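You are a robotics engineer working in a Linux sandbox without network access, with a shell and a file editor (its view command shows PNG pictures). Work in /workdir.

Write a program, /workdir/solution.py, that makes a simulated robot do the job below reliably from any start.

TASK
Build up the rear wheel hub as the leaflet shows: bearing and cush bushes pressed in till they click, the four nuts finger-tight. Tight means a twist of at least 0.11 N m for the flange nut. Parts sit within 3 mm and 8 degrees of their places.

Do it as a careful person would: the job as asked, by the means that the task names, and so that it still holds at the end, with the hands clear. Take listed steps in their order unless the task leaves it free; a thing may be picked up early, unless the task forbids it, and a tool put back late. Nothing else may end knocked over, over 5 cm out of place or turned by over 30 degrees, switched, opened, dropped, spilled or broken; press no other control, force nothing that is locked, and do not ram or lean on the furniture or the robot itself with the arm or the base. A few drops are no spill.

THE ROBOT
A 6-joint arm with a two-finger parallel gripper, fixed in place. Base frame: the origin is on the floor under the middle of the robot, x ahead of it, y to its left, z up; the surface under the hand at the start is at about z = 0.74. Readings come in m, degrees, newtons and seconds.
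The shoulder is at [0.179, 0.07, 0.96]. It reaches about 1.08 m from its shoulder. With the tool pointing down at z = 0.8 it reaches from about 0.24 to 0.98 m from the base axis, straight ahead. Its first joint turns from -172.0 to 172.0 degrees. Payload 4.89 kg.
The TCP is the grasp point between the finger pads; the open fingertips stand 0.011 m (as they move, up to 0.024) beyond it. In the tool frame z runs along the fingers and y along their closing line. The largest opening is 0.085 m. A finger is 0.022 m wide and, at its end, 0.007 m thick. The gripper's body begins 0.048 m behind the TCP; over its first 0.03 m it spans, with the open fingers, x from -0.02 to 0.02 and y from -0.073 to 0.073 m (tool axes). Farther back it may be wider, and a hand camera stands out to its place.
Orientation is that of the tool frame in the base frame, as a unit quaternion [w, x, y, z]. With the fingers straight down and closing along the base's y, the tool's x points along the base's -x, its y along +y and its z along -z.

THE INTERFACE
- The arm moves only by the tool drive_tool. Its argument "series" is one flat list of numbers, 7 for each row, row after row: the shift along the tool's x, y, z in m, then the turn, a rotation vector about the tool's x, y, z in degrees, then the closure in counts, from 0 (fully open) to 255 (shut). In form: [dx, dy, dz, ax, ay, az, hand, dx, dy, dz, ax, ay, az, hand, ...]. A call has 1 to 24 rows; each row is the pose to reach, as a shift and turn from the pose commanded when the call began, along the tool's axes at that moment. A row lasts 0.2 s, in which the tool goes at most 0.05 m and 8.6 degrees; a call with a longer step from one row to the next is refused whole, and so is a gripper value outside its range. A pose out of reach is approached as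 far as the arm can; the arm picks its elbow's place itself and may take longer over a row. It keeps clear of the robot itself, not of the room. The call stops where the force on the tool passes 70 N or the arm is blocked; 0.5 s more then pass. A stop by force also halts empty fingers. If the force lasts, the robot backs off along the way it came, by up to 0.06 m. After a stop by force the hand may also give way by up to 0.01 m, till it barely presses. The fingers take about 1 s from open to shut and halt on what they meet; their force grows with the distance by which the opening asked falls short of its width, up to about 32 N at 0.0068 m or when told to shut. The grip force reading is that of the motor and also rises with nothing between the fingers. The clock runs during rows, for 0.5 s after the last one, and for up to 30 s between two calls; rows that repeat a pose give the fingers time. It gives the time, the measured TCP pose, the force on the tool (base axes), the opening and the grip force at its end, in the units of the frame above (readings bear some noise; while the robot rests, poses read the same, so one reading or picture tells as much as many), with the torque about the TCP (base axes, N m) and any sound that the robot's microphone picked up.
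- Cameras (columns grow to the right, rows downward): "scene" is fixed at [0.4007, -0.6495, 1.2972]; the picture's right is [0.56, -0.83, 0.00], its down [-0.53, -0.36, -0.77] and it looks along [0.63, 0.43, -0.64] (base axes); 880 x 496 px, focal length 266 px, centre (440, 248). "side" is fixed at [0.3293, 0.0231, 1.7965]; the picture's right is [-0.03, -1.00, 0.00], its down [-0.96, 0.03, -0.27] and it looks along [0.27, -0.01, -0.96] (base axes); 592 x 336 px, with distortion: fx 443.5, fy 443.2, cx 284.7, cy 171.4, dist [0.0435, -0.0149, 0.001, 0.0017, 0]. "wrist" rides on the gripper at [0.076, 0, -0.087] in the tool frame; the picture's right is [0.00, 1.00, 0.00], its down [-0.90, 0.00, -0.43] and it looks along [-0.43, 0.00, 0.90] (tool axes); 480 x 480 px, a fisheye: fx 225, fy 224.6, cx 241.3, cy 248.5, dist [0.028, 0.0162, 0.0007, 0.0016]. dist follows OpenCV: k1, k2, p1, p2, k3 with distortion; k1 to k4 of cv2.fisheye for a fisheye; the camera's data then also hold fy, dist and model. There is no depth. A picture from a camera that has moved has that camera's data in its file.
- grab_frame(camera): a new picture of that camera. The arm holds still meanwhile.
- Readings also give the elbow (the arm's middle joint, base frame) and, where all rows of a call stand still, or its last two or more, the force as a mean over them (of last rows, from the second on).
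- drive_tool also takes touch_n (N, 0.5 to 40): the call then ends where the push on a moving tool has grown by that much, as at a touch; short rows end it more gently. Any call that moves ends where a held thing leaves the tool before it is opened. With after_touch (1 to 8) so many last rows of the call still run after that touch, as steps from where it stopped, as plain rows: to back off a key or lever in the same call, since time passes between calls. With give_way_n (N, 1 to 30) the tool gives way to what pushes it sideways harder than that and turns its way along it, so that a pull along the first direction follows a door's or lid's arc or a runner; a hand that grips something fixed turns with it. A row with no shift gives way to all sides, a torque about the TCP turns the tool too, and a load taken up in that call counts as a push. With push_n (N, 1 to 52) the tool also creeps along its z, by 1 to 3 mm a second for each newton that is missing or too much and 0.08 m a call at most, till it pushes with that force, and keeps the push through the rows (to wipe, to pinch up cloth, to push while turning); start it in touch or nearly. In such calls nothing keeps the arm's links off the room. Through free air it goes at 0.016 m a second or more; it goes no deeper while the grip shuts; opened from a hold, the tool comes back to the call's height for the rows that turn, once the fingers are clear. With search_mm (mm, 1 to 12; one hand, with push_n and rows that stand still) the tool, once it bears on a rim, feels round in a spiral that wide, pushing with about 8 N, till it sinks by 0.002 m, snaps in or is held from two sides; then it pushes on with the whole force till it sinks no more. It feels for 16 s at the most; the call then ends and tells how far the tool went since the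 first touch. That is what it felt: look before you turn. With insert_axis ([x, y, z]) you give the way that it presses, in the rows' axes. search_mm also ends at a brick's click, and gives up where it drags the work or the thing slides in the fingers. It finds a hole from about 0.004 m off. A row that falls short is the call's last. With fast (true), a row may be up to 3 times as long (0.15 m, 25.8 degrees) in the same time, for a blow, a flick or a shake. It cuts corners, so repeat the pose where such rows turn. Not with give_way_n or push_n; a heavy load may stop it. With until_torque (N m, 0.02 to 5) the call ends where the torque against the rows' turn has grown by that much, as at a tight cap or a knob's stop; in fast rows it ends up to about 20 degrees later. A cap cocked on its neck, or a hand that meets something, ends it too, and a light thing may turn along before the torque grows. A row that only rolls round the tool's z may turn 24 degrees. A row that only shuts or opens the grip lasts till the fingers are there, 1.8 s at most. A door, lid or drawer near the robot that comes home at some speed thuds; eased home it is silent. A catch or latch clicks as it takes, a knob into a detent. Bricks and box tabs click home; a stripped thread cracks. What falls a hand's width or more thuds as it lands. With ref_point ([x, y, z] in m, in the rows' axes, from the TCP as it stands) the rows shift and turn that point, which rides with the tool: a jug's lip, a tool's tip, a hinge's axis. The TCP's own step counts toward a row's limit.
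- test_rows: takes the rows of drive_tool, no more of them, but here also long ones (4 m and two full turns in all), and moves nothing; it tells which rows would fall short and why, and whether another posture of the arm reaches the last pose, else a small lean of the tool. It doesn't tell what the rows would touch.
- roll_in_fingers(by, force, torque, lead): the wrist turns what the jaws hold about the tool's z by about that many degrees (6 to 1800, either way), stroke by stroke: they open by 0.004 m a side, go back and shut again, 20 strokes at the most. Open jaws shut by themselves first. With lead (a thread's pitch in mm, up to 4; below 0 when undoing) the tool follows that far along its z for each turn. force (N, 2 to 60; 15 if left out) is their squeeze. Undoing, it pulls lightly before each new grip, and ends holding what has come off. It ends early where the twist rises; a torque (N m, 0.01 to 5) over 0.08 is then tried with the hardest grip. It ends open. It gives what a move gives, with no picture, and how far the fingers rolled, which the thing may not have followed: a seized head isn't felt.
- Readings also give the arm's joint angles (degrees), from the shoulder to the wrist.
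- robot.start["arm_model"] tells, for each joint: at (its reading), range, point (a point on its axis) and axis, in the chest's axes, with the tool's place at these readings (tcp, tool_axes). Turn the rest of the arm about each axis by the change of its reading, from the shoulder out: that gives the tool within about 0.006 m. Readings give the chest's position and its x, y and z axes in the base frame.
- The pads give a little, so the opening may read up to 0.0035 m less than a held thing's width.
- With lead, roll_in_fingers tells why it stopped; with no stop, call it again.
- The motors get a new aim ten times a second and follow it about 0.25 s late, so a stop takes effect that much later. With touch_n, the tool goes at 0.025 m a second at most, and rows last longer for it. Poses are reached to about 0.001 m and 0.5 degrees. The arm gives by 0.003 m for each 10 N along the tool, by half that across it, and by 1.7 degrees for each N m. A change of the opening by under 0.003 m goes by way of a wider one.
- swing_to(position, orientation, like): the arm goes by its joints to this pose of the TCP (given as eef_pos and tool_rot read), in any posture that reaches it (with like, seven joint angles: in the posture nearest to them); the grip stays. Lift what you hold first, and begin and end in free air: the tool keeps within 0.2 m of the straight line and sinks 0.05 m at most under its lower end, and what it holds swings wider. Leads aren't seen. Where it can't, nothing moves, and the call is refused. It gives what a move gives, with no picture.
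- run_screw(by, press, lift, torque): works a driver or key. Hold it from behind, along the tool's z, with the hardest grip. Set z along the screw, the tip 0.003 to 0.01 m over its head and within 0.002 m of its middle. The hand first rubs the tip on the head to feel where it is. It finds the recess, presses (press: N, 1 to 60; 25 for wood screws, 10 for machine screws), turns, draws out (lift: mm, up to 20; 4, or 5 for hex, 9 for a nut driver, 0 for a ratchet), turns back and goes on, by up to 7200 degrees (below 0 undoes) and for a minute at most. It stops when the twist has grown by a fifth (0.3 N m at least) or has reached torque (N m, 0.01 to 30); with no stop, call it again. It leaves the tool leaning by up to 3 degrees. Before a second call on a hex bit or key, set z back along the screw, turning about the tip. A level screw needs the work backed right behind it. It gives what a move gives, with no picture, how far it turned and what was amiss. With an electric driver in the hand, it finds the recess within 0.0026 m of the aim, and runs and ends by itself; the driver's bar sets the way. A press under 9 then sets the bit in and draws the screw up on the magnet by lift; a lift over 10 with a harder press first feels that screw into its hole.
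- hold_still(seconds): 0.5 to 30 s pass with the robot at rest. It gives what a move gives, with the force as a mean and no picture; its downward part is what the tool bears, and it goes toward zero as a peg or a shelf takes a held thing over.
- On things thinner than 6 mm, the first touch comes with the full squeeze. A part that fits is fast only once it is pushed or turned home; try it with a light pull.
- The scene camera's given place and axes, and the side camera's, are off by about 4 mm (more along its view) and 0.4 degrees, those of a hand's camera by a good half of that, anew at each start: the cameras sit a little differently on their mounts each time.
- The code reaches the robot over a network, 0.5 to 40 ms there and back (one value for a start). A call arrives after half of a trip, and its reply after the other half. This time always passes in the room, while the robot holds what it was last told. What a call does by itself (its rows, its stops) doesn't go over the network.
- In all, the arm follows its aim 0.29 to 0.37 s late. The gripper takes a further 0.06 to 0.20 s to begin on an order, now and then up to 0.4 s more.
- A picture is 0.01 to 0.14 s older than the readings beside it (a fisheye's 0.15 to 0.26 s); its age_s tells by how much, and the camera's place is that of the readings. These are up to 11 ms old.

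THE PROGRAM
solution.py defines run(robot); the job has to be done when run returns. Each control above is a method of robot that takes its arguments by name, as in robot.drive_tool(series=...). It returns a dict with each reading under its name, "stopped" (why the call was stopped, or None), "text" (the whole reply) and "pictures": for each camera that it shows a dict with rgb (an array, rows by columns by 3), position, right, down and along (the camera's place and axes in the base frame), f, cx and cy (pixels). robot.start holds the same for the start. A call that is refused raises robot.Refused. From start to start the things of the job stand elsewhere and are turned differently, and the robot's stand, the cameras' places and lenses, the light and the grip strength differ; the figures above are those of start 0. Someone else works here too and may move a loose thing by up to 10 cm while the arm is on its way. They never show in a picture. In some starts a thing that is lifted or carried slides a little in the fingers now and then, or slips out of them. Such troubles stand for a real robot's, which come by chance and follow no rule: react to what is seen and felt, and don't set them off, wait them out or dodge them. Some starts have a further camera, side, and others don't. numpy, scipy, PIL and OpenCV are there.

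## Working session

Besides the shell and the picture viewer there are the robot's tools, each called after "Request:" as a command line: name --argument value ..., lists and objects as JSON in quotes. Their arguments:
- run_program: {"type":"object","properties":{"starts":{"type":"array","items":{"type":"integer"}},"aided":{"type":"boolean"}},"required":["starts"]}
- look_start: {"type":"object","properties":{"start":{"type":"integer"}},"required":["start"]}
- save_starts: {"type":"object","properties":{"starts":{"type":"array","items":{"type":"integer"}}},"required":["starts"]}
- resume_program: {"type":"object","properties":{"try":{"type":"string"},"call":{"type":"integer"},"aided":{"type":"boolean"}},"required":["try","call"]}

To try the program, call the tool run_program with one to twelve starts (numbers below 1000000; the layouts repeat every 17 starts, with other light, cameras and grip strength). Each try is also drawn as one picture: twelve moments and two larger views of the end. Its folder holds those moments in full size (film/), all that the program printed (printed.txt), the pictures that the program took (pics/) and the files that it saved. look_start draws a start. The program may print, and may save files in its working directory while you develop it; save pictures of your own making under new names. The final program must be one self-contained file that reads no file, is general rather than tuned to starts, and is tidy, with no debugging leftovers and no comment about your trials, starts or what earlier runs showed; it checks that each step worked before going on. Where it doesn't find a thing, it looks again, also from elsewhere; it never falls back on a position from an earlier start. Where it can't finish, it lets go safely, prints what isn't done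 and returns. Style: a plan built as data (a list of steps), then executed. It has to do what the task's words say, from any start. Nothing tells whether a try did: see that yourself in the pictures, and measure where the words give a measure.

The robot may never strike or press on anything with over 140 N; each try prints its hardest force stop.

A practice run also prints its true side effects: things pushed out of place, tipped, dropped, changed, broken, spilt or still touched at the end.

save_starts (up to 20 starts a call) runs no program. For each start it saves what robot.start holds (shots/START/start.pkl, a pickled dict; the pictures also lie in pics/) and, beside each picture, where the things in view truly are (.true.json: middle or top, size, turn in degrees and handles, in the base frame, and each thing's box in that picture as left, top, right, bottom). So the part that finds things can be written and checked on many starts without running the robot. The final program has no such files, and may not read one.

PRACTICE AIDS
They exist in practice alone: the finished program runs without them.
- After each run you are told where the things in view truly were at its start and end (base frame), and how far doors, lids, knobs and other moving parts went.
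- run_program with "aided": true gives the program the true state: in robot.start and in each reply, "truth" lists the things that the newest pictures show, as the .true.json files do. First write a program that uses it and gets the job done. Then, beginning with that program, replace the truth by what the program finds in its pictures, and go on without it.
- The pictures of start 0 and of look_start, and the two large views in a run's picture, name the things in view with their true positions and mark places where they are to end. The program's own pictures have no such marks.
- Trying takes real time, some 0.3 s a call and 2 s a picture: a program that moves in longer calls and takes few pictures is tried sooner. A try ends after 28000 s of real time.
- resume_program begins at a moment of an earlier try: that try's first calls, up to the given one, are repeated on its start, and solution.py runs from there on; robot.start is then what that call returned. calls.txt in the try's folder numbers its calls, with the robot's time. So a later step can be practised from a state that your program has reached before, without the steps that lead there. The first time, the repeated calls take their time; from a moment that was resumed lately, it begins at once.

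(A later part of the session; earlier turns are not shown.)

```bash
cd /workdir; cat src/g_job* src/h_steps*
```

```text
# ---------------------------------------------------------------- fetching parts

TRAVEL_HEIGHT, AISLE, FINGER_PLAY, DRAG_LENGTH = 0.19, 0.1, 0.014, 0.07
SURVEY_POSES = ((0.06, 0, 0, 10), (0.06, 0.3, 0, 10), (-0.11, 0.3, 0, 5), (-0.11, 0, 0, 5), (-0.11, -0.3, 0, 5), (0.06, -0.3, 0, 10),
                (0.1, -0.08, -90, 0))  # behind the hub, to its left, yaw, tilt
GRASPS = (((0,), (0,)), ((0,), (0.006, -0.006)), ((8, -8, 15, -15, 22, -22), (0,)), ((30, -30, 38, -38, 45, -45), (0,)),
          ((-50, -55, -60), (0,)))  # tilts, and offsets along the tool's x, from the best to the worst


@dataclass
class Held:
    """A part in the fingers: its middle in the tool frame, its turn less the tool's yaw, and the tilt that holds it upright."""
    kind: Kind
    middle: np.ndarray
    turn: float
    tilt: float

    def pose_for(self, foot, yaw, tilt=0):
        pose = Pose(foot + self.kind.height / 2 * UP, yaw, tilt)
        return pose.shifted(-pose.axes @ self.middle)

    def part_at(self, pose):
        """The part as it is with the hand upright at this pose."""
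        return Part(self.kind, pose.to_room(self.middle) - self.kind.height / 2 * UP, pose.yaw + self.turn)


def upright_tilt(part, grasp):
    """The tilt at which the hand holds a part upright once it has taken it; only a nut's two ends differ."""
    foot_ahead = abs(wrap(grasp.yaw - part.turn)) < 90 if part.kind is NUT else grasp.tilt >= 0
    return wrap(grasp.tilt - (part.lean if foot_ahead else -part.lean))


def cheapest(options, cost):
    """The option that costs least, or None if none is possible."""
    least, best = min(((cost(option), option) for option in options), key=lambda pair: pair[0])
    return best if least < math.inf else None


class Workplace:
    """The arm at the bench: it knows the hub, what lies about, what it holds and which tries have failed where."""

    def __init__(self, robot):
        self.arm = Arm(robot)
        self.hub = self.bench = self.held = None
        self.tiers = [(0.069, 0.08), (0.056, HUB_HEIGHT + 0.002)]
        self.surveys, self.in_doubt, self.failures, self.catches = 0, True, [], 0

    def travel(self, goal):
        """Goes to a pose over everything on the bench, keeping in front of the leaflets on the way."""
        def above(pose):
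            return pose.shifted(max(0, self.hub.table + TRAVEL_HEIGHT - pose.place[2]) * UP)

        def in_aisle(pose):
            return pose.shifted(-max(0, self.hub.offsets(pose.place)[0] - AISLE) * heading(self.hub.turn))

        start, end = above(self.arm.pose), above(goal)
        self.arm.move(start, in_aisle(start), in_aisle(end), end, goal)

    def survey(self):
        """Maps the bench, from other places each time."""
        self.arm.set_opening(0.085)
        aside = (0, 0.06, -0.06)[self.surveys % 3]
        views = []
        for back, left, yaw, tilt in SURVEY_POSES:
            self.travel(Pose(self.hub.spot(back, left + aside, 0.28), self.hub.turn + yaw, tilt))
            views.append(self.arm.look())
        self.bench = Bench(self.hub, views, self.bench)
        self.surveys, self.in_doubt = self.surveys + 1, False
        LOG("survey", self)

    def failed_yaws(self, part):
        return [yaw for spot, yaw in self.failures if apart(spot, part.spot) < 0.02]

    def fail_at(self, part, why):
        self.failures.append((part.spot, self.arm.pose.yaw))
        raise Trouble(why)

    def choose(self, kind):
        """The likeliest part of this kind; the farther along the bench a thing lies, the likelier it is of another kit."""
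        def doubt(part):
            if part.kind is not kind and (part.known or kind.square or part.kind.square or part.kind.colour != kind.colour):
                return math.inf
            mistaken = 0 if part.kind is kind or kind.colour == "brass" else 0.4 if kind is TUBE else 0.12
            aside = abs(self.hub.offsets(part.spot)[1])
            return aside + 0.3 * (aside > 0.42) + mistaken + 0.1 * len(self.failed_yaws(part)) - part.known

        if self.in_doubt:
            self.survey()
        part = cheapest(self.bench.parts, doubt) if self.bench.parts else None
        if part is None:
            raise Trouble(f"no {kind.name} is to be seen")
        return part

    def hover_over(self, pose, kind):
        return self.arm.within_reach(pose.backed_off(0.05 + 0.75 * min(kind.radius, 0.054)))

    def approach_cost(self, space, part, opening, pose):
        """How awkward it is to look at a part and then to bring the hand to this pose at it."""
        if not self.arm.reaches(pose):
            return math.inf
        hover = self.hover_over(pose, part.kind)
        return (space.crowding([self.arm.cloud(each, opening) for each in (pose, pose.backed_off(0.025), hover)])
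                + space.poor_sight(part, hover)
                + math.hypot(pose.tilt, pose.cant) / 15 + abs(pose.yaw - self.hub.turn) / 600
                + min(abs(pose.yaw - self.arm.pose.yaw), 20) / 100
                + sum(3 * max(0, 1 - abs(pose.yaw - yaw) / 50) for yaw in self.failed_yaws(part)))

    def plan_grasp(self, part, righting=False):
        """The most upright grasp at which the hand is clear of everything else, or None.

        With righting, a grasp comes first from which a fallen part can be turned up by a quarter.
        """
        kind, space, lying = part.kind, Space(self.bench, self.tiers, part), part.lean == LYING
        line = part.to_room((kind.height - kind.depth) * UP) if lying else part.spot + (kind.height - kind.depth) * UP
        line[2] = max(line[2], self.hub.table + 0.001 + 0.008 * lying)
        yaws = part.turn + np.arange(-540, 541, 180 if lying else 90) if lying or kind.square else bearing_of(line) + np.arange(-180, 181, 8)

        def grasp(yaw, tilt, offset):
            pose = Pose(line, yaw, tilt)
            offset -= 0 if lying else 0.011 * math.sin(math.radians(tilt))
            return pose.shifted(pose.axes @ [offset, kind.aside, -fingertip(kind.width)])

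        def grasps(tilts, offsets=(0,)):
            return [grasp(yaw, tilt, offset) for yaw in yaws for tilt in tilts for offset in offsets]

        choices = [grasps(*choice) for choice in GRASPS]
        if righting and part.lean:
            choices.insert(0, [pose for pose in grasps((42, -48)) if abs(upright_tilt(part, pose)) < part.lean])
        cost = partial(self.approach_cost, space, part, kind.width + FINGER_PLAY)
        return next(filter(None, (cheapest(poses, cost) for poses in choices)), None)

    def plan_drag(self, part):
        """Where the shut fingers, leaning any way, can bear on a part's top, and the shift that takes it into the open."""
        space = Space(self.bench, self.tiers, part)
        top, facing = part.spot + part.height * UP, bearing_of(part.spot)

        def bearing_on_top(yaw, way, lean):
            pose = Pose.leaning(top, facing + yaw, facing + way, lean)
            points = pose.to_room(hand_cloud(0))
            return pose.shifted(top - points[points[:, 2] < points[:, 2].min() + 0.0005].mean(0))

        def shift_cost(shift):
            way = np.linspace(0.1, 1, 7)[:, None] * shift
            poses, room = [pose.shifted(by) for by in way], space.room[space.grid.cells(part.spot + way)]
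            if room.min() < part.spread + 0.003 or not all(map(self.arm.reaches, poses)):
                return math.inf
            return 0.01 * space.crowding([self.arm.cloud(each, 0) for each in poses]) + 0.4 * shift @ heading(facing) - min(room[-1], 0.06)

        pose = cheapest([bearing_on_top(yaw, way, lean) for yaw in range(-135, 136, 15) for way in range(-30, 31, 10)
                         for lean in (15, 22, 30, 38, 44, 50, 55)], partial(self.approach_cost, space, part, 0))
        shift = cheapest(DRAG_LENGTH * ring(24), shift_cost) if pose else None
        if shift is None:
            self.fail_at(part, f"the hand cannot get at the {part.kind.name}")
        return pose, shift

    def hover(self, pose, kind, opening):
        self.arm.set_opening(opening)
        goal, now = self.hover_over(pose, kind), self.arm.pose
        if np.linalg.norm(goal.place - now.place) > 0.03 or np.linalg.norm(goal.angles - now.angles) > 15:
            self.travel(goal)

    def inspect(self, part):
        """Looks at a part from close by and corrects the map."""
        grasp = self.plan_grasp(part)
        self.hover(grasp or self.plan_drag(part)[0], part.kind, part.kind.width + FINGER_PLAY if grasp else 0)
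        view = self.arm.look()
        for solid in self.hub.solids(self.tiers):
            view.disregard(solid, 3)
        found, support = examine(view, part, self.hub.table)
        LOG("inspect", self, part, found, support)
        if support < (0.5 if part.kind.square else 0.6):
            self.fail_at(part, f"the {part.kind.name} is not where it was seen")
        lean = UPSIDE_DOWN if part.lean == UPSIDE_DOWN and found.lean == UPRIGHT else found.lean
        part.kind, part.spot, part.turn, part.lean, part.known = found.kind, found.spot, found.turn, lean, True

    def drag(self, part):
        """Slides a part that cannot be grasped where it is."""
        arm = self.arm
        pose, shift = self.plan_drag(part)
        self.hover(pose, part.kind, 0)
        arm.move(pose.shifted(0.006 * UP))
        arm.settle(pose.shifted(0.006 * UP))
        if arm.feel(-0.014 * UP, 4):
            LOG("drag", self, pose, shift, arm.place - pose.place)
            arm.drive([(*(shift @ arm.axes) * row / 12, 0, 0, 0) for row in range(1, 13)])
            LOG("dragged", self, arm.reading["contact_force"])
            part.spot = part.spot + shift
        arm.move(arm.pose.shifted(0.02 * UP))

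    def take(self, part, grasp):
        arm, kind = self.arm, part.kind
        self.hover(grasp, kind, kind.width + FINGER_PLAY)
        approach = grasp.backed_off(kind.depth + 0.008)
        arm.move(approach)
        arm.settle(approach)
        if arm.feel(grasp.place - approach.place, 4, 0.003) and np.linalg.norm(arm.place - grasp.place) > 0.002:
            arm.move(self.hover_over(grasp, kind))
            self.fail_at(part, f"the fingers met something at the {kind.name}")
        arm.grip(0)
        missed = not -0.0035 < arm.opening - kind.width < 0.004
        by_flange = kind is NUT and part.lean == UPRIGHT and arm.opening > 0.0167
        if missed or by_flange:
            arm.grip(kind.width + FINGER_PLAY)
            arm.move(self.hover_over(grasp, kind))
            if missed:
                self.fail_at(part, f"the fingers missed the {kind.name}")
            part.lean = UPSIDE_DOWN
            return
        middle = (part.middle - arm.place) @ arm.axes * [1, 0, 1] - [0, kind.aside, 0]
        held = self.held = Held(kind, middle, part.turn - arm.pose.yaw, upright_tilt(part, grasp))
        self.bench.parts.remove(part)
        if not held.tilt:
            offset = offset_in_fingers(arm.look(), held.part_at(arm.pose))
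            held.middle[0] += offset if abs(offset) < 0.003 else 0
            LOG("bore", self, offset)
        LOG("took", self, grasp)
        arm.move(arm.pose.shifted(0.03 * UP))
        self.check_hold()

    def check_hold(self):
        kind = self.held.kind
        if self.arm.opening < kind.width - 0.005:
            self.held = None
            raise Trouble(f"the {kind.name} has slipped out of the fingers")

    def check_slide(self):
        self.check_hold()
        held = self.held
        slide = offset_in_fingers(self.arm.look(), held.part_at(self.arm.pose))
        LOG("slide", self, slide)
        if abs(slide) > 0.0014:
            raise Trouble(f"the {held.kind.name} has slid in the fingers")

    def let_go(self):
        """Opens the fingers a little and draws them back."""
        width, self.held = self.held.kind.width, None
        self.arm.grip(width + 0.01)
        self.arm.move(self.arm.pose.backed_off(0.035))

    def put_down(self):
        """Sets what is held on a free place of the table, as nearly upright as the hand can tilt."""
        arm, held, space = self.arm, self.held, Space(self.bench, self.tiers, None)
        lean = next(lean for lean in (UPRIGHT, LYING, -LYING, UPSIDE_DOWN) if -61 < wrap(held.tilt + lean) < 46)
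        spot, tilt, back = space.free_spot(), wrap(held.tilt + lean), 180 * (lean < 0)

        def cost(pose):
            if not arm.reaches(pose):
                return math.inf
            crowding = space.crowding([arm.cloud(each, held.kind.width + 0.01) for each in (pose, pose.backed_off(0.035))])
            return min(crowding, 9) + abs(wrap(pose.yaw + back - bearing_of(spot))) / 200

        pose = cheapest([held.pose_for(spot + 0.008 * UP, bearing_of(spot) + yaw, tilt) for yaw in range(-165, 166, 15)], cost)
        self.travel(pose.shifted(0.012 * UP))
        self.check_hold()
        arm.feel(-0.046 * UP, 2)
        self.check_hold()
        self.let_go()
        self.bench.parts.append(Part(held.kind, spot, pose.yaw + back + held.turn * held.kind.square, abs(lean), True))

    def fetch(self, kind):
        """Ends with a part of this kind held upright; one that cannot be had so is first set up at a better place."""
        for _ in range(12):
            part = self.choose(kind)
            expected = part.spot
            self.inspect(part)
            if part.kind is not kind or apart(part.spot, expected) > 0.012:
                continue
            grasp = self.plan_grasp(part, righting=True)
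            if grasp is None:
                self.drag(part)
                continue
            self.take(part, grasp)
            if self.held and not self.held.tilt and abs(self.held.middle[0]) < 0.004:
                return
            if self.held:
                self.put_down()
        raise Trouble(f"no {kind.name} could be taken")

    def recover(self):
        """Frees the hand after a trouble. Unless a part was simply put down again, the map is then in doubt."""
        self.in_doubt = True
        try:
            if self.held:
                self.arm.move(self.arm.pose.shifted(0.03 * UP))
                self.check_hold()
                self.put_down()
                self.in_doubt = False
        except Trouble as trouble:
            print(trouble)
            if self.held:
                self.recover()


# ---------------------------------------------------------------- fitting parts

TRIES, RUN_DOWN, FINGER_TIGHT, BEARING_DOWN = 8, 2080, 0.19, 0.0012


@dataclass(frozen=True)
class Fitting:
    """A part and its place: so far from the hub's axis, that way from the hub's turn; heights count from the hub's top."""
    name: str
    kind: Kind
    finish: Callable
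    mouth: float      # where the part's foot meets what it goes into
    entered: float    # where the foot is safely in
    lowest: float     # how far the hand brings the foot down
    seated: float     # the part's top when it is home
    spread: float = 0.0
    way: float = 0.0
    tier: tuple = ()  # (radius, height) of what the hand must keep clear of afterwards

    def point(self, hub, height):
        return hub.top + self.spread * heading(hub.turn + self.way) + height * UP

    def carry_out(self, work):
        work.fetch(self.kind)
        insert(work, self)
        self.finish(work, self)
        work.tiers += [self.tier] * bool(self.tier)


@dataclass(frozen=True)
class Check:
    """A step that makes sure of earlier work."""
    name: str
    carry_out: Callable


def insert(work, step):
    """Brings the part that is held over its place and lowers it in; if it meets the rim, it is tried a little aside."""
    arm, hub, held = work.arm, work.hub, work.held
    yaw = hub.turn - wrap(held.turn, 90) * held.kind.square
    force, pace = (2, 0.0005) if held.kind is NUT else (5, 0.0015)

    def foot_height():
        return (held.part_at(arm.pose).spot - hub.top)[2]

    work.travel(held.pose_for(step.point(hub, step.mouth + 0.012), yaw))
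    for aside in (0, 0.0008, -0.0008):
        work.check_slide()
        LOG("inhand", work, step)
        arm.settle(held.pose_for(step.point(hub, step.mouth + 0.003) + aside * heading(yaw), yaw))
        for share in (1, 1, 1.6):
            arm.feel((step.lowest - foot_height()) * UP, share * force, pace)
            LOG("lowered", work, step, foot_height())
            work.check_hold()
            if foot_height() < step.entered:
                return
        arm.move(held.pose_for(step.point(hub, step.mouth + 0.012), yaw), step=0.005)
    raise Trouble("it does not go in")


def press(work, point, force, yaw=None):
    """Presses with shut fingers on something whose top should be at this point; returns how much higher it is."""
    arm = work.arm
    pose = Pose(point + fingertip(0) * UP, arm.pose.yaw if yaw is None else yaw)
    arm.set_opening(0)
    arm.move(Pose(at_height(pose.place, max(arm.place[2], pose.place[2] + 0.02)), pose.yaw))
    arm.grip(0)
    arm.feel(pose.place - arm.place - 0.012 * UP, force, 0.002)
    excess = arm.place[2] - pose.place[2]
    arm.move(pose.shifted(0.035 * UP))
    LOG("top", work, force, excess)
    return excess


def press_home(work, point, forces, clicked=lambda: True):
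    """Lets the part go and presses it, harder each time, till its top is at this point."""
    work.let_go()
    for force in forces:
        excess = press(work, point, force)
        if excess < -0.0015:
            raise Trouble("it is not at its place")
        if excess < 0.0012 and clicked():
            return
    raise Stuck("it does not go home")


def drop_in(work, step):
    press_home(work, step.point(work.hub, step.seated), (4, 12, 25))


def lay_on(work, step):
    """For a part with an open middle, which is felt on its face, on either side."""
    side = 0.033 * heading(work.arm.pose.yaw + 90)
    press_home(work, step.point(work.hub, step.seated) + side, (4, 12, 25))
    if abs(press(work, step.point(work.hub, step.seated) - side, 4)) > 0.0015:
        raise Stuck("it does not lie flat")


def press_in(work, step):
    arm = work.arm
    enough = min(arm.clicks, work.catches) + 1
    press_home(work, step.point(work.hub, step.seated), (12, 25, 38), lambda: arm.clicks >= enough)
    work.catches += 1


def roll(arm, by, sink=0.0):
    """Rolls the hand, following the thread when it tightens; returns how far it got."""
    before, angles = arm.wrist, np.linspace(0, by, math.ceil(abs(by) / 23.9) + 1)[1:]
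    arm.drive([(0, 0, sink + THREAD_PITCH * max(angle, 0) / 360, 0, 0, angle) for angle in angles], until_torque=0.3)
    return arm.wrist - before


def screw_on(work, step):
    """Runs the nut down stroke by stroke, bearing on it lightly, then turns it in small steps till the twist is enough."""
    arm = work.arm
    work.held, turned, twist, sink = None, 0.0, 0.0, BEARING_DOWN
    for _ in range(70):
        if arm.wrist > 155:
            arm.grip(0.024)
            roll(arm, -140 - arm.wrist, -BEARING_DOWN)
            arm.grip(0.0115 if turned < RUN_DOWN - 300 else 0)
            sink = BEARING_DOWN
            LOG("regrip", work, arm.opening, arm.reading["grasp_force"])
            if arm.opening < 0.012:
                raise Trouble("it has come off its stud")
        stroke = max(RUN_DOWN - turned, np.clip((FINGER_TIGHT + 0.02 - twist) / 0.008, 3, 18))
        turned += roll(arm, min(stroke, 160 - arm.wrist), sink)
        twist, sink = arm.reading["torque"][2], 0
        LOG("stroke", work, step, turned, twist >= FINGER_TIGHT)
        if twist >= FINGER_TIGHT:
            break
    arm.grip(0.024)
    arm.move(arm.pose.backed_off(0.035))
    if twist < FINGER_TIGHT:
        raise Stuck("it does not get tight")
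    if turned < RUN_DOWN and press(work, step.point(work.hub, step.seated), 2) > 0.001:
        raise Stuck("it has jammed on its stud")


def reseat_bushes(work):
    """Work on the carrier can unlatch a bush: presses over each till all have clicked and none lets go any more."""
    arm, hub = work.arm, work.hub
    for force in (10, 10, 15, 22, 30):
        if arm.clicks >= work.catches and not arm.popped:
            return
        arm.popped = False
        for way in (180, 270, 0, 90):
            point, yaw = hub.top + 0.033 * heading(hub.turn + way) + 0.016 * UP, hub.turn + 90 * (way % 180 == 0)
            arm.set_opening(0)
            arm.move(Pose(at_height(arm.place, point[2] + 0.06), arm.pose.yaw), Pose(point + 0.06 * UP, yaw))
            press(work, point, force, yaw)
    if arm.clicks < work.catches:
        print("Not sure: a cush bush was heard to let go, and not to click again.")


PLAN = [
    Fitting("distance tube", TUBE, drop_in, -0.012, -0.02, -0.029, -0.012),
    Fitting("bearing", BEARING, press_in, 0, -0.0035, -0.005, 0),
    *[Fitting(f"cush bush {count + 1}", BUSH, press_in, 0, -0.006, -0.0105, 0.002, POCKET_RING, 90 * count) for count in range(4)],
    Fitting("sprocket carrier", CARRIER, drop_in, 0.002, -0.014, -0.02, 0.022, tier=(0.056, 0.116)),
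    Fitting("sprocket", SPROCKET, lay_on, 0.0255, 0.024, 0.017, 0.016, tier=(0.075, 0.106)),
    *[Fitting(f"flange nut {count + 1}", NUT, screw_on, 0.0255, 0.0245, 0.02, 0.028, STUD_RING, way, (0.056, 0.118))
      for count, way in enumerate((45, 225, 135, 315))],
    Check("bushes home under the nuts", reseat_bushes),
    Fitting("axle collar", COLLAR, drop_in, 0.0215, 0.016, 0.011, 0.034),
    Check("bushes home at the end", reseat_bushes),
]


def persist(work, step):
    for _ in range(TRIES):
        try:
            return step.carry_out(work)
        except Trouble as trouble:
            print(f"{step.name}: {trouble}")
            LOG("trouble", work)
            work.recover()
    raise Stuck("too many tries have failed")


def run(robot):
    work = Workplace(robot)
    LOG("begin", work)
    left = list(PLAN)
    try:
        work.hub = measure_hub(work.arm, find_hub(work.arm))
        while left:
            persist(work, left[0])
            left.pop(0)
    except (Trouble, Stuck) as trouble:
        print(f"Stopped at {left[0].name}: {trouble}. Not done: {', '.join(step.name for step in left)}.")
    if work.hub:
        work.travel(Pose(work.hub.spot(-0.1, 0, 0.25), work.hub.turn))
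    LOG("end", work)
```

```bash
cd /workdir; cat src/b_shapes* src/c_view*
```

```text
# ---------------------------------------------------------------- the parts and the hand


HUB_HEIGHT, PLATE_HALF, PLATE_HEIGHT, NOMINAL_TABLE = 0.088, 0.08, 0.02, 0.74
SPROCKET_RESTS = (0.014, 0.0)  # on its board, or on the bare table
POCKET_RING, STUD_RING, THREAD_PITCH = 0.037, 0.043, 0.00125

# Round marks as (radius of their ring, own radius, turn of the ring); a ring has four marks, or one in the middle.
HUB_HOLES = ((0.0, 0.01865, 0), (POCKET_RING, 0.01115, 0))
SPROCKET_HOLES = ((0.0, 0.0223, 0), (0.049, 0.0112, 0), (STUD_RING, 0.0044, 45))


def circle(centre, radius, count=40):
    return centre + radius * ring(count)


def mark_centres(marks, turn):
    """(centre, radius) of each mark of a pattern."""
    return [(spread * way, radius) for spread, radius, start in marks for way in ring(4 if spread else 1, turn + start)]


@dataclass(frozen=True)
class Kind:
    """A kind of part, as it stands on its foot."""
    name: str
    colour: str
    radius: float
    height: float
    bore: float           # the radius at which the hole in its top shows
    width: float          # between the pads
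    depth: float          # of the fingertips under its top
    body: tuple = ()      # (radius, height) of the circles that make its outline
    marks: tuple = ()     # what else shows, and at which heights
    mark_heights: tuple = ()
    aside: float = 0.0    # of the grip from its middle, along the closing line
    square: bool = False  # whether its turn matters, up to a quarter

    @cached_property
    def outlines(self):
        """Convex clouds of points round its foot whose outlines show in a picture."""
        body = [np.concatenate([circle(height * UP, radius) for radius, height in self.body])] if self.body else []
        return body + [np.concatenate([circle(centre + height * UP, radius, 24) for height in self.mark_heights])
                       for centre, radius in mark_centres(self.marks, 0)]


TUBE = Kind("distance tube", "black", 0.009, 0.045, 0.0065, 0.018, 0.014, ((0.009, 0), (0.009, 0.045)))
BEARING = Kind("bearing", "blue", 0.0185, 0.012, 0.0064, 0.037, 0.0065, ((0.0185, 0), (0.0185, 0.012)))
BUSH = Kind("cush bush", "black", 0.011, 0.024, 0.0052, 0.022, 0.012, ((0.011, 0), (0.011, 0.024)))
NUT = Kind("flange nut", "brass", 0.009, 0.012, 0.0041, 0.015, 0.0065, ((0.009, 0), (0.009, 0.002), (0.0078, 0.012)))
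COLLAR = Kind("axle collar", "brass", 0.01, 0.02, 0.0067, 0.02, 0.009, ((0.01, 0), (0.01, 0.02)))
CARRIER = Kind("sprocket carrier", "black", 0.054, 0.0375, 0.0118, 0.044, 0.0095, ((0.054, 0.018), (0.054, 0.026)),
               ((STUD_RING, 0.004, 45),), (0.026, 0.0415), square=True)
CARRIER_DISC = replace(CARRIER, marks=())
SPROCKET = Kind("sprocket", "bright", 0.073, 0.006, 0.0223, 0.0528, 0.007, (), SPROCKET_HOLES, (0.006,), aside=0.0467, square=True)
SMALL_KINDS = (TUBE, BEARING, BUSH, NUT, COLLAR)
UPRIGHT, LYING, UPSIDE_DOWN = 0, 90, 180


@dataclass(eq=False)
class Part:
    """A loose part and the spot under its middle; if it lies, its foot points along its turn."""
    kind: Kind
    spot: np.ndarray
    turn: float = 0.0
    lean: float = UPRIGHT
    known: bool = False   # whether it has been seen from close by

    @property
    def height(self):
        return 2 * self.kind.radius if self.lean == LYING else self.kind.height

    @property
    def spread(self):
        return math.hypot(self.kind.radius, self.kind.height / 2 * (self.lean == LYING))

    @property
    def middle(self):
        return self.spot + self.height / 2 * UP

    def to_room(self, points):
        """Where points are that are given round the foot of its kind."""
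        return self.middle + Rotation.from_euler("ZY", (self.turn, -self.lean), degrees=True).apply(points - self.kind.height / 2 * UP)


CAMERA_PLACE = np.array([0.076, 0, -0.087])


def fingertip(opening):
    """How far the fingertips stand beyond the TCP."""
    return math.sqrt(0.057 ** 2 - (opening / 2 - 0.006) ** 2) - 0.03275


def hand_pieces(opening):
    """The hand as convex clouds of points in the tool frame: the fingers first, then the rest."""
    def piece(near, far):
        """From one rectangle (x from, x to, y from, y to, z) to another."""
        slices = np.linspace(near, far, 2 + int(abs(far[4] - near[4]) / 0.01))
        return np.array([(x, y, z) for x0, x1, y0, y1, z in slices
                         for x in np.linspace(x0, x1, 5) for y in np.linspace(y0, y1, 2 + int((y1 - y0) / 0.008))])

    tip, pad, elbow = fingertip(opening), opening / 2, 0.064 + 0.1 * opening
    finger = [piece((-0.011, 0.011, pad, pad + 0.0075, tip), (-0.012, 0.012, pad, pad + 0.013, tip - 0.036)),
              piece((-0.015, 0.015, pad, pad + 0.029, tip - 0.036), (-0.02, 0.02, 0.01, elbow, -0.058))]
    return finger + [points * [1, -1, 1] for points in finger] + [
        piece((-0.02, 0.02, -0.03, 0.03, -0.048), (-0.02, 0.02, -elbow, elbow, -0.058)),
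        piece((-0.02, 0.02, -elbow, elbow, -0.058), (-0.02, 0.02, -elbow, elbow, -0.088)),
        piece((-0.059, -0.02, -0.02, 0.02, -0.076), (-0.059, -0.02, -0.02, 0.02, -0.115)),
        piece((0.062, 0.092, -0.017, 0.017, -0.076), (0.04, 0.1, -0.017, 0.017, -0.1)),
        np.concatenate([circle(z * UP, 0.04, 24) for z in np.linspace(-0.088, -0.19, 6)]),
        np.concatenate([circle(z * UP, 0.06, 24) for z in np.linspace(-0.2, -0.3, 5)])]


@lru_cache
def hand_cloud(opening):
    return np.concatenate(hand_pieces(opening))


@dataclass
class Pose:
    """A pose of the TCP. yaw is the heading from the camera to the fingers; tilt leans the fingers that way, cant to its left."""
    place: np.ndarray
    yaw: float
    tilt: float = 0.0
    cant: float = 0.0

    @classmethod
    def leaning(cls, place, yaw, way, lean):
        """The pose whose fingers lean by so much toward the heading way."""
        ahead, left, down = math.sin(math.radians(lean)) * heading(way - yaw) + math.cos(math.radians(lean)) * UP
        return cls(place, yaw, math.degrees(math.atan2(ahead, down)), math.degrees(math.asin(left)))

    @property
    def angles(self):
        return np.array([self.yaw, self.tilt, self.cant])

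    @cached_property
    def axes(self):
        return Rotation.from_euler("ZYX", self.angles * [1, -1, 1], degrees=True).as_matrix() * [-1, 1, -1]

    def shifted(self, by):
        return replace(self, place=self.place + by)

    def backed_off(self, by):
        return self.shifted(-by * self.axes[:, 2])

    def to_room(self, points):
        return self.place + points @ self.axes.T

    def way_to(self, goal, step, turn):
        """Poses on the straight way to the goal, at most this step and turn apart."""
        shift, swing = goal.place - self.place, goal.angles - self.angles
        arc = math.hypot(swing[1], abs(swing[0]) + abs(swing[2]))
        count = max(1, math.ceil(np.linalg.norm(shift) / step), math.ceil(arc / turn))
        return [Pose(self.place + shift * part, *(self.angles + swing * part)) for part in np.arange(1, count + 1) / count]

# ---------------------------------------------------------------- seeing


class View:
    """A picture of the wrist's fisheye camera; mount is the error of its given place (shift, rotation vector)."""

    def __init__(self, picture, pose, opening, mount):
        self.image = picture["rgb"].astype(np.float32)
        u, _, vt = np.linalg.svd(np.array([picture["right"], picture["down"], picture["along"]], float).T)
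        self.given = np.array(picture["position"], float), u @ vt
        self.focal = np.array([picture["f"], picture["fy"]])
        self.centre = np.array([picture["cx"], picture["cy"]])
        self.dist = picture["dist"]
        self.pose = pose
        self.correct(mount)
        self.clear = cv2.circle(np.zeros(self.image.shape[:2], np.float32), tuple(int(c) for c in self.centre), 233, 1, -1)
        for points in hand_pieces(opening)[:6]:
            self.disregard(pose.to_room(points), 7)

    def correct(self, mount):
        place, axes = self.given
        self.place = place + axes @ mount[:3]
        self.axes = axes @ Rotation.from_rotvec(mount[3:]).as_matrix()

    def disregard(self, points, border):
        """Counts what shows of this convex body as hidden."""
        outline = cv2.convexHull(self.project(points).astype(np.int32))
        cv2.polylines(cv2.fillConvexPoly(self.clear, outline, 0), [outline], True, 0, border)

    @cached_property
    def tint(self):
        """The logarithms of red and of blue over green, less those of the green table."""
        colour = np.log(cv2.GaussianBlur(self.image, (0, 0), 0.6) + 6)
        tint = colour[..., ::2] - colour[..., 1:2]
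        table = (tint.sum(-1) < -0.3) & (tint[..., 0] < 0) & (self.clear > 0)
        return tint - (np.median(tint[table], 0) if table.any() else -0.22)

    @cached_property
    def shade(self):
        """Brightness as a share of that of the table nearby."""
        table = (np.linalg.norm(self.tint, axis=-1) < 0.09) * self.clear
        green = self.image[..., 1]
        level = np.full_like(green, np.sum(green * table) / (np.sum(table) + 1))
        for size, least in ((30, 0.0), (8, 0.5)):
            weight = table * (green > least * level)
            level = (cv2.GaussianBlur(green * weight, (0, 0), size) + 0.01 * level) / (cv2.GaussianBlur(weight, (0, 0), size) + 0.01)
        return green / (level + 1)

    @cached_property
    def cover(self):
        """How far each pixel shows something else than the green table, from 0 to 1."""
        return np.clip(np.maximum((np.linalg.norm(self.tint, axis=-1) - 0.06) / 0.2, (0.85 - self.shade) / 0.5), 0, 1).astype(np.float32)

    def _stretch(self, angle):
        a, k = angle * angle, self.dist
        return 1 + a * (k[0] + a * (k[1] + a * (k[2] + a * k[3])))

    def project(self, points):
        local = (np.asarray(points, float) - self.place) @ self.axes
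        aside = np.hypot(local[..., 0], local[..., 1]) + 1e-12
        angle = np.arctan2(aside, local[..., 2])
        return local[..., :2] * (angle * self._stretch(angle) / aside)[..., None] * self.focal + self.centre

    def sample(self, image, points):
        """The values of one of this view's images at points in the room."""
        return values_at(image, self.project(points))

    def shows(self, points):
        return self.sample(self.clear, points) > 0.99


def values_at(image, pixels):
    grid = pixels.astype(np.float32).reshape(-1, pixels.shape[-2], 2)
    values = cv2.remap(image.astype(np.float32, copy=False), grid[..., 0], grid[..., 1], cv2.INTER_CUBIC)
    return values.reshape(pixels.shape[:-1] + image.shape[2:])


class Grid:
    """A level, square raster whose rows follow each other along the heading."""

    def __init__(self, centre, half, cell, turn=0.0):
        self.centre, self.cell, self.half = at_height(centre, 0), cell, round(half / cell)
        self.axes = np.array([heading(turn), heading(turn + 90)])
        self.shape = (2 * self.half + 1,) * 2

    def point(self, index, z):
        return self.centre + (np.asarray(index) - self.half) * self.cell @ self.axes + z * UP

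    def points(self, z):
        return self.point(np.moveaxis(np.indices(self.shape), 0, -1), z)

    def cells(self, points):
        index = np.rint((points - self.centre) @ self.axes.T / self.cell).astype(int) + self.half
        return tuple(np.moveaxis(np.clip(index, 0, 2 * self.half), -1, 0))


def match_holes(views, image_of, grid, z, holes, radius, turns):
    """Where a disc with these holes best matches the views: its middle, its turn and the likeness, up to 1."""
    points, local = grid.points(z), Grid((0, 0), radius, grid.cell, bearing_of(grid.axes[0])).points(0)
    disc = (np.linalg.norm(local, axis=-1) < radius).astype(np.float32)
    disc /= disc.sum()
    patterns = []
    for turn in turns:
        pattern = np.all([np.linalg.norm(local - centre, axis=-1) > size for centre, size in mark_centres(holes, turn)], 0)
        pattern = pattern - np.sum(pattern * disc)
        patterns.append((pattern * disc / np.sqrt(np.sum(pattern ** 2 * disc))).astype(np.float32))
    likeness = []
    for view in views:
        flat = view.sample(image_of(view), points)
        spread = np.sqrt(np.maximum(cv2.filter2D(flat * flat, -1, disc) - cv2.filter2D(flat, -1, disc) ** 2, 0) + 0.003)
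        weight = (cv2.filter2D(view.shows(points).astype(np.float32), -1, disc) > 0.85) / spread
        likeness.append([cv2.filter2D(flat, -1, pattern) * weight for pattern in patterns])
    if len(views) > 1:
        likeness = np.sort(ndimage.maximum_filter(np.array(likeness), size=(1, 1, 3, 3)), 0)[-2:]
    likeness = np.mean(likeness, 0)
    best = np.unravel_index(likeness.argmax(), likeness.shape)
    return grid.point(best[1:], z), turns[best[0]], likeness[best]


def brightness(view):
    return np.log(view.image.mean(-1) + 10)


def greyness(view):
    return -2 * np.linalg.norm(view.tint - (0.23, 0.17), axis=-1)


class Outline:
    """Evenly spread marks on the outline of a convex cloud of pixels, which follow the cloud as it moves."""

    def __init__(self, pixels):
        corners = cv2.convexHull(pixels.astype(np.float32), returnPoints=False).ravel()
        following = np.roll(corners, -1)
        sides = pixels[following] - pixels[corners]
        lengths = np.linalg.norm(sides, axis=1) + 1e-9
        ends = np.cumsum(lengths)
        marks = np.linspace(0, ends[-1], int(np.clip(ends[-1] / 2.5, 12, 64)), endpoint=False) + 1e-6
        side = np.searchsorted(ends, marks)
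        self.first, self.second = corners[side], following[side]
        self.part = (1 - (ends[side] - marks) / lengths[side])[:, None]
        self.normals = sides[side] @ [[0, -1], [1, 0]] / lengths[side, None]
        self.normals *= np.sign(np.sum(self.normals * (self.marks(pixels) - pixels.mean(0))))

    def marks(self, pixels):
        return pixels[self.first] * (1 - self.part) + pixels[self.second] * self.part

    def edges(self, view, pixels, reach, against_table):
        """The strongest edge within reach of each mark, and whether there is one; None where the hand is in the way."""
        offsets = np.arange(-reach - 1.5, reach + 1.6, 0.25)
        marks = self.marks(pixels)
        lines = marks[:, None] + offsets[:, None] * self.normals[:, None]
        if against_table:
            slope = -ndimage.gaussian_filter1d(values_at(view.cover, lines), 3, axis=1, order=1) * 4
        else:
            colours = np.sqrt(values_at(view.image, lines).clip(0)) / 4
            slope = np.linalg.norm(ndimage.gaussian_filter1d(colours, 2.5, axis=1, order=1), axis=2) * 4
        each, best = np.arange(len(marks)), slope[:, 6:-6].argmax(1) + 6
        before, peak, after = (slope[each, best + shift] for shift in (-1, 0, 1))
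        offset = offsets[best] + 0.125 * (before - after) / np.minimum(before - 2 * peak + after, -1e-9)
        seen = values_at(view.clear, marks) > 0.99
        return marks + offset[:, None] * self.normals, seen & (peak >= np.maximum(before, after)) & (peak > 0.06), seen


@dataclass
class Fit:
    values: np.ndarray
    support: float    # the share of the outline in view that lies on an edge


def fit_outlines(views, clouds, guess, scale, reaches, against_table=False):
    """Fits values, whose likely errors are scale, so that the outlines of clouds(view, values), in pixels, lie on edges.

    There is one round for each reach. Against the table, blur may swell the whole outline by a pixel or so.
    """
    guess, scale = np.array(guess, float), np.array(scale, float)
    steps, swell = np.zeros(len(guess)), 0.0
    for reach in reaches:
        found = []
        for view in views:
            outlines = [(Outline(pixels), pixels) for pixels in clouds(view, guess + steps * scale)]
            found.append([(outline, *outline.edges(view, pixels, reach + swell / 2, against_table)) for outline, pixels in outlines])

        def gaps(trial):
            return np.concatenate([np.sum((edges - outline.marks(pixels)) * outline.normals, 1)[good]
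                                   for view, sets in zip(views, found)
                                   for pixels, (outline, edges, good, _) in zip(clouds(view, guess + trial * scale), sets)])

        def swelling(gap):
            return np.clip(gap.mean(), 0, 1.4) if against_table and gap.size else 0.0

        def misfit(trial):
            gap = gaps(trial)
            return np.concatenate([gap - swelling(gap), 0.05 * trial])

        steps = least_squares(misfit, steps, loss="soft_l1", f_scale=0.25, max_nfev=8).x
        swell = swelling(gaps(steps))
    in_view = np.concatenate([seen for sets in found for *_, seen in sets])
    return Fit(guess + steps * scale, np.sum(np.abs(gaps(steps) - swell) < 0.65 * reaches[-1]) / max(in_view.sum(), in_view.size / 2))
```

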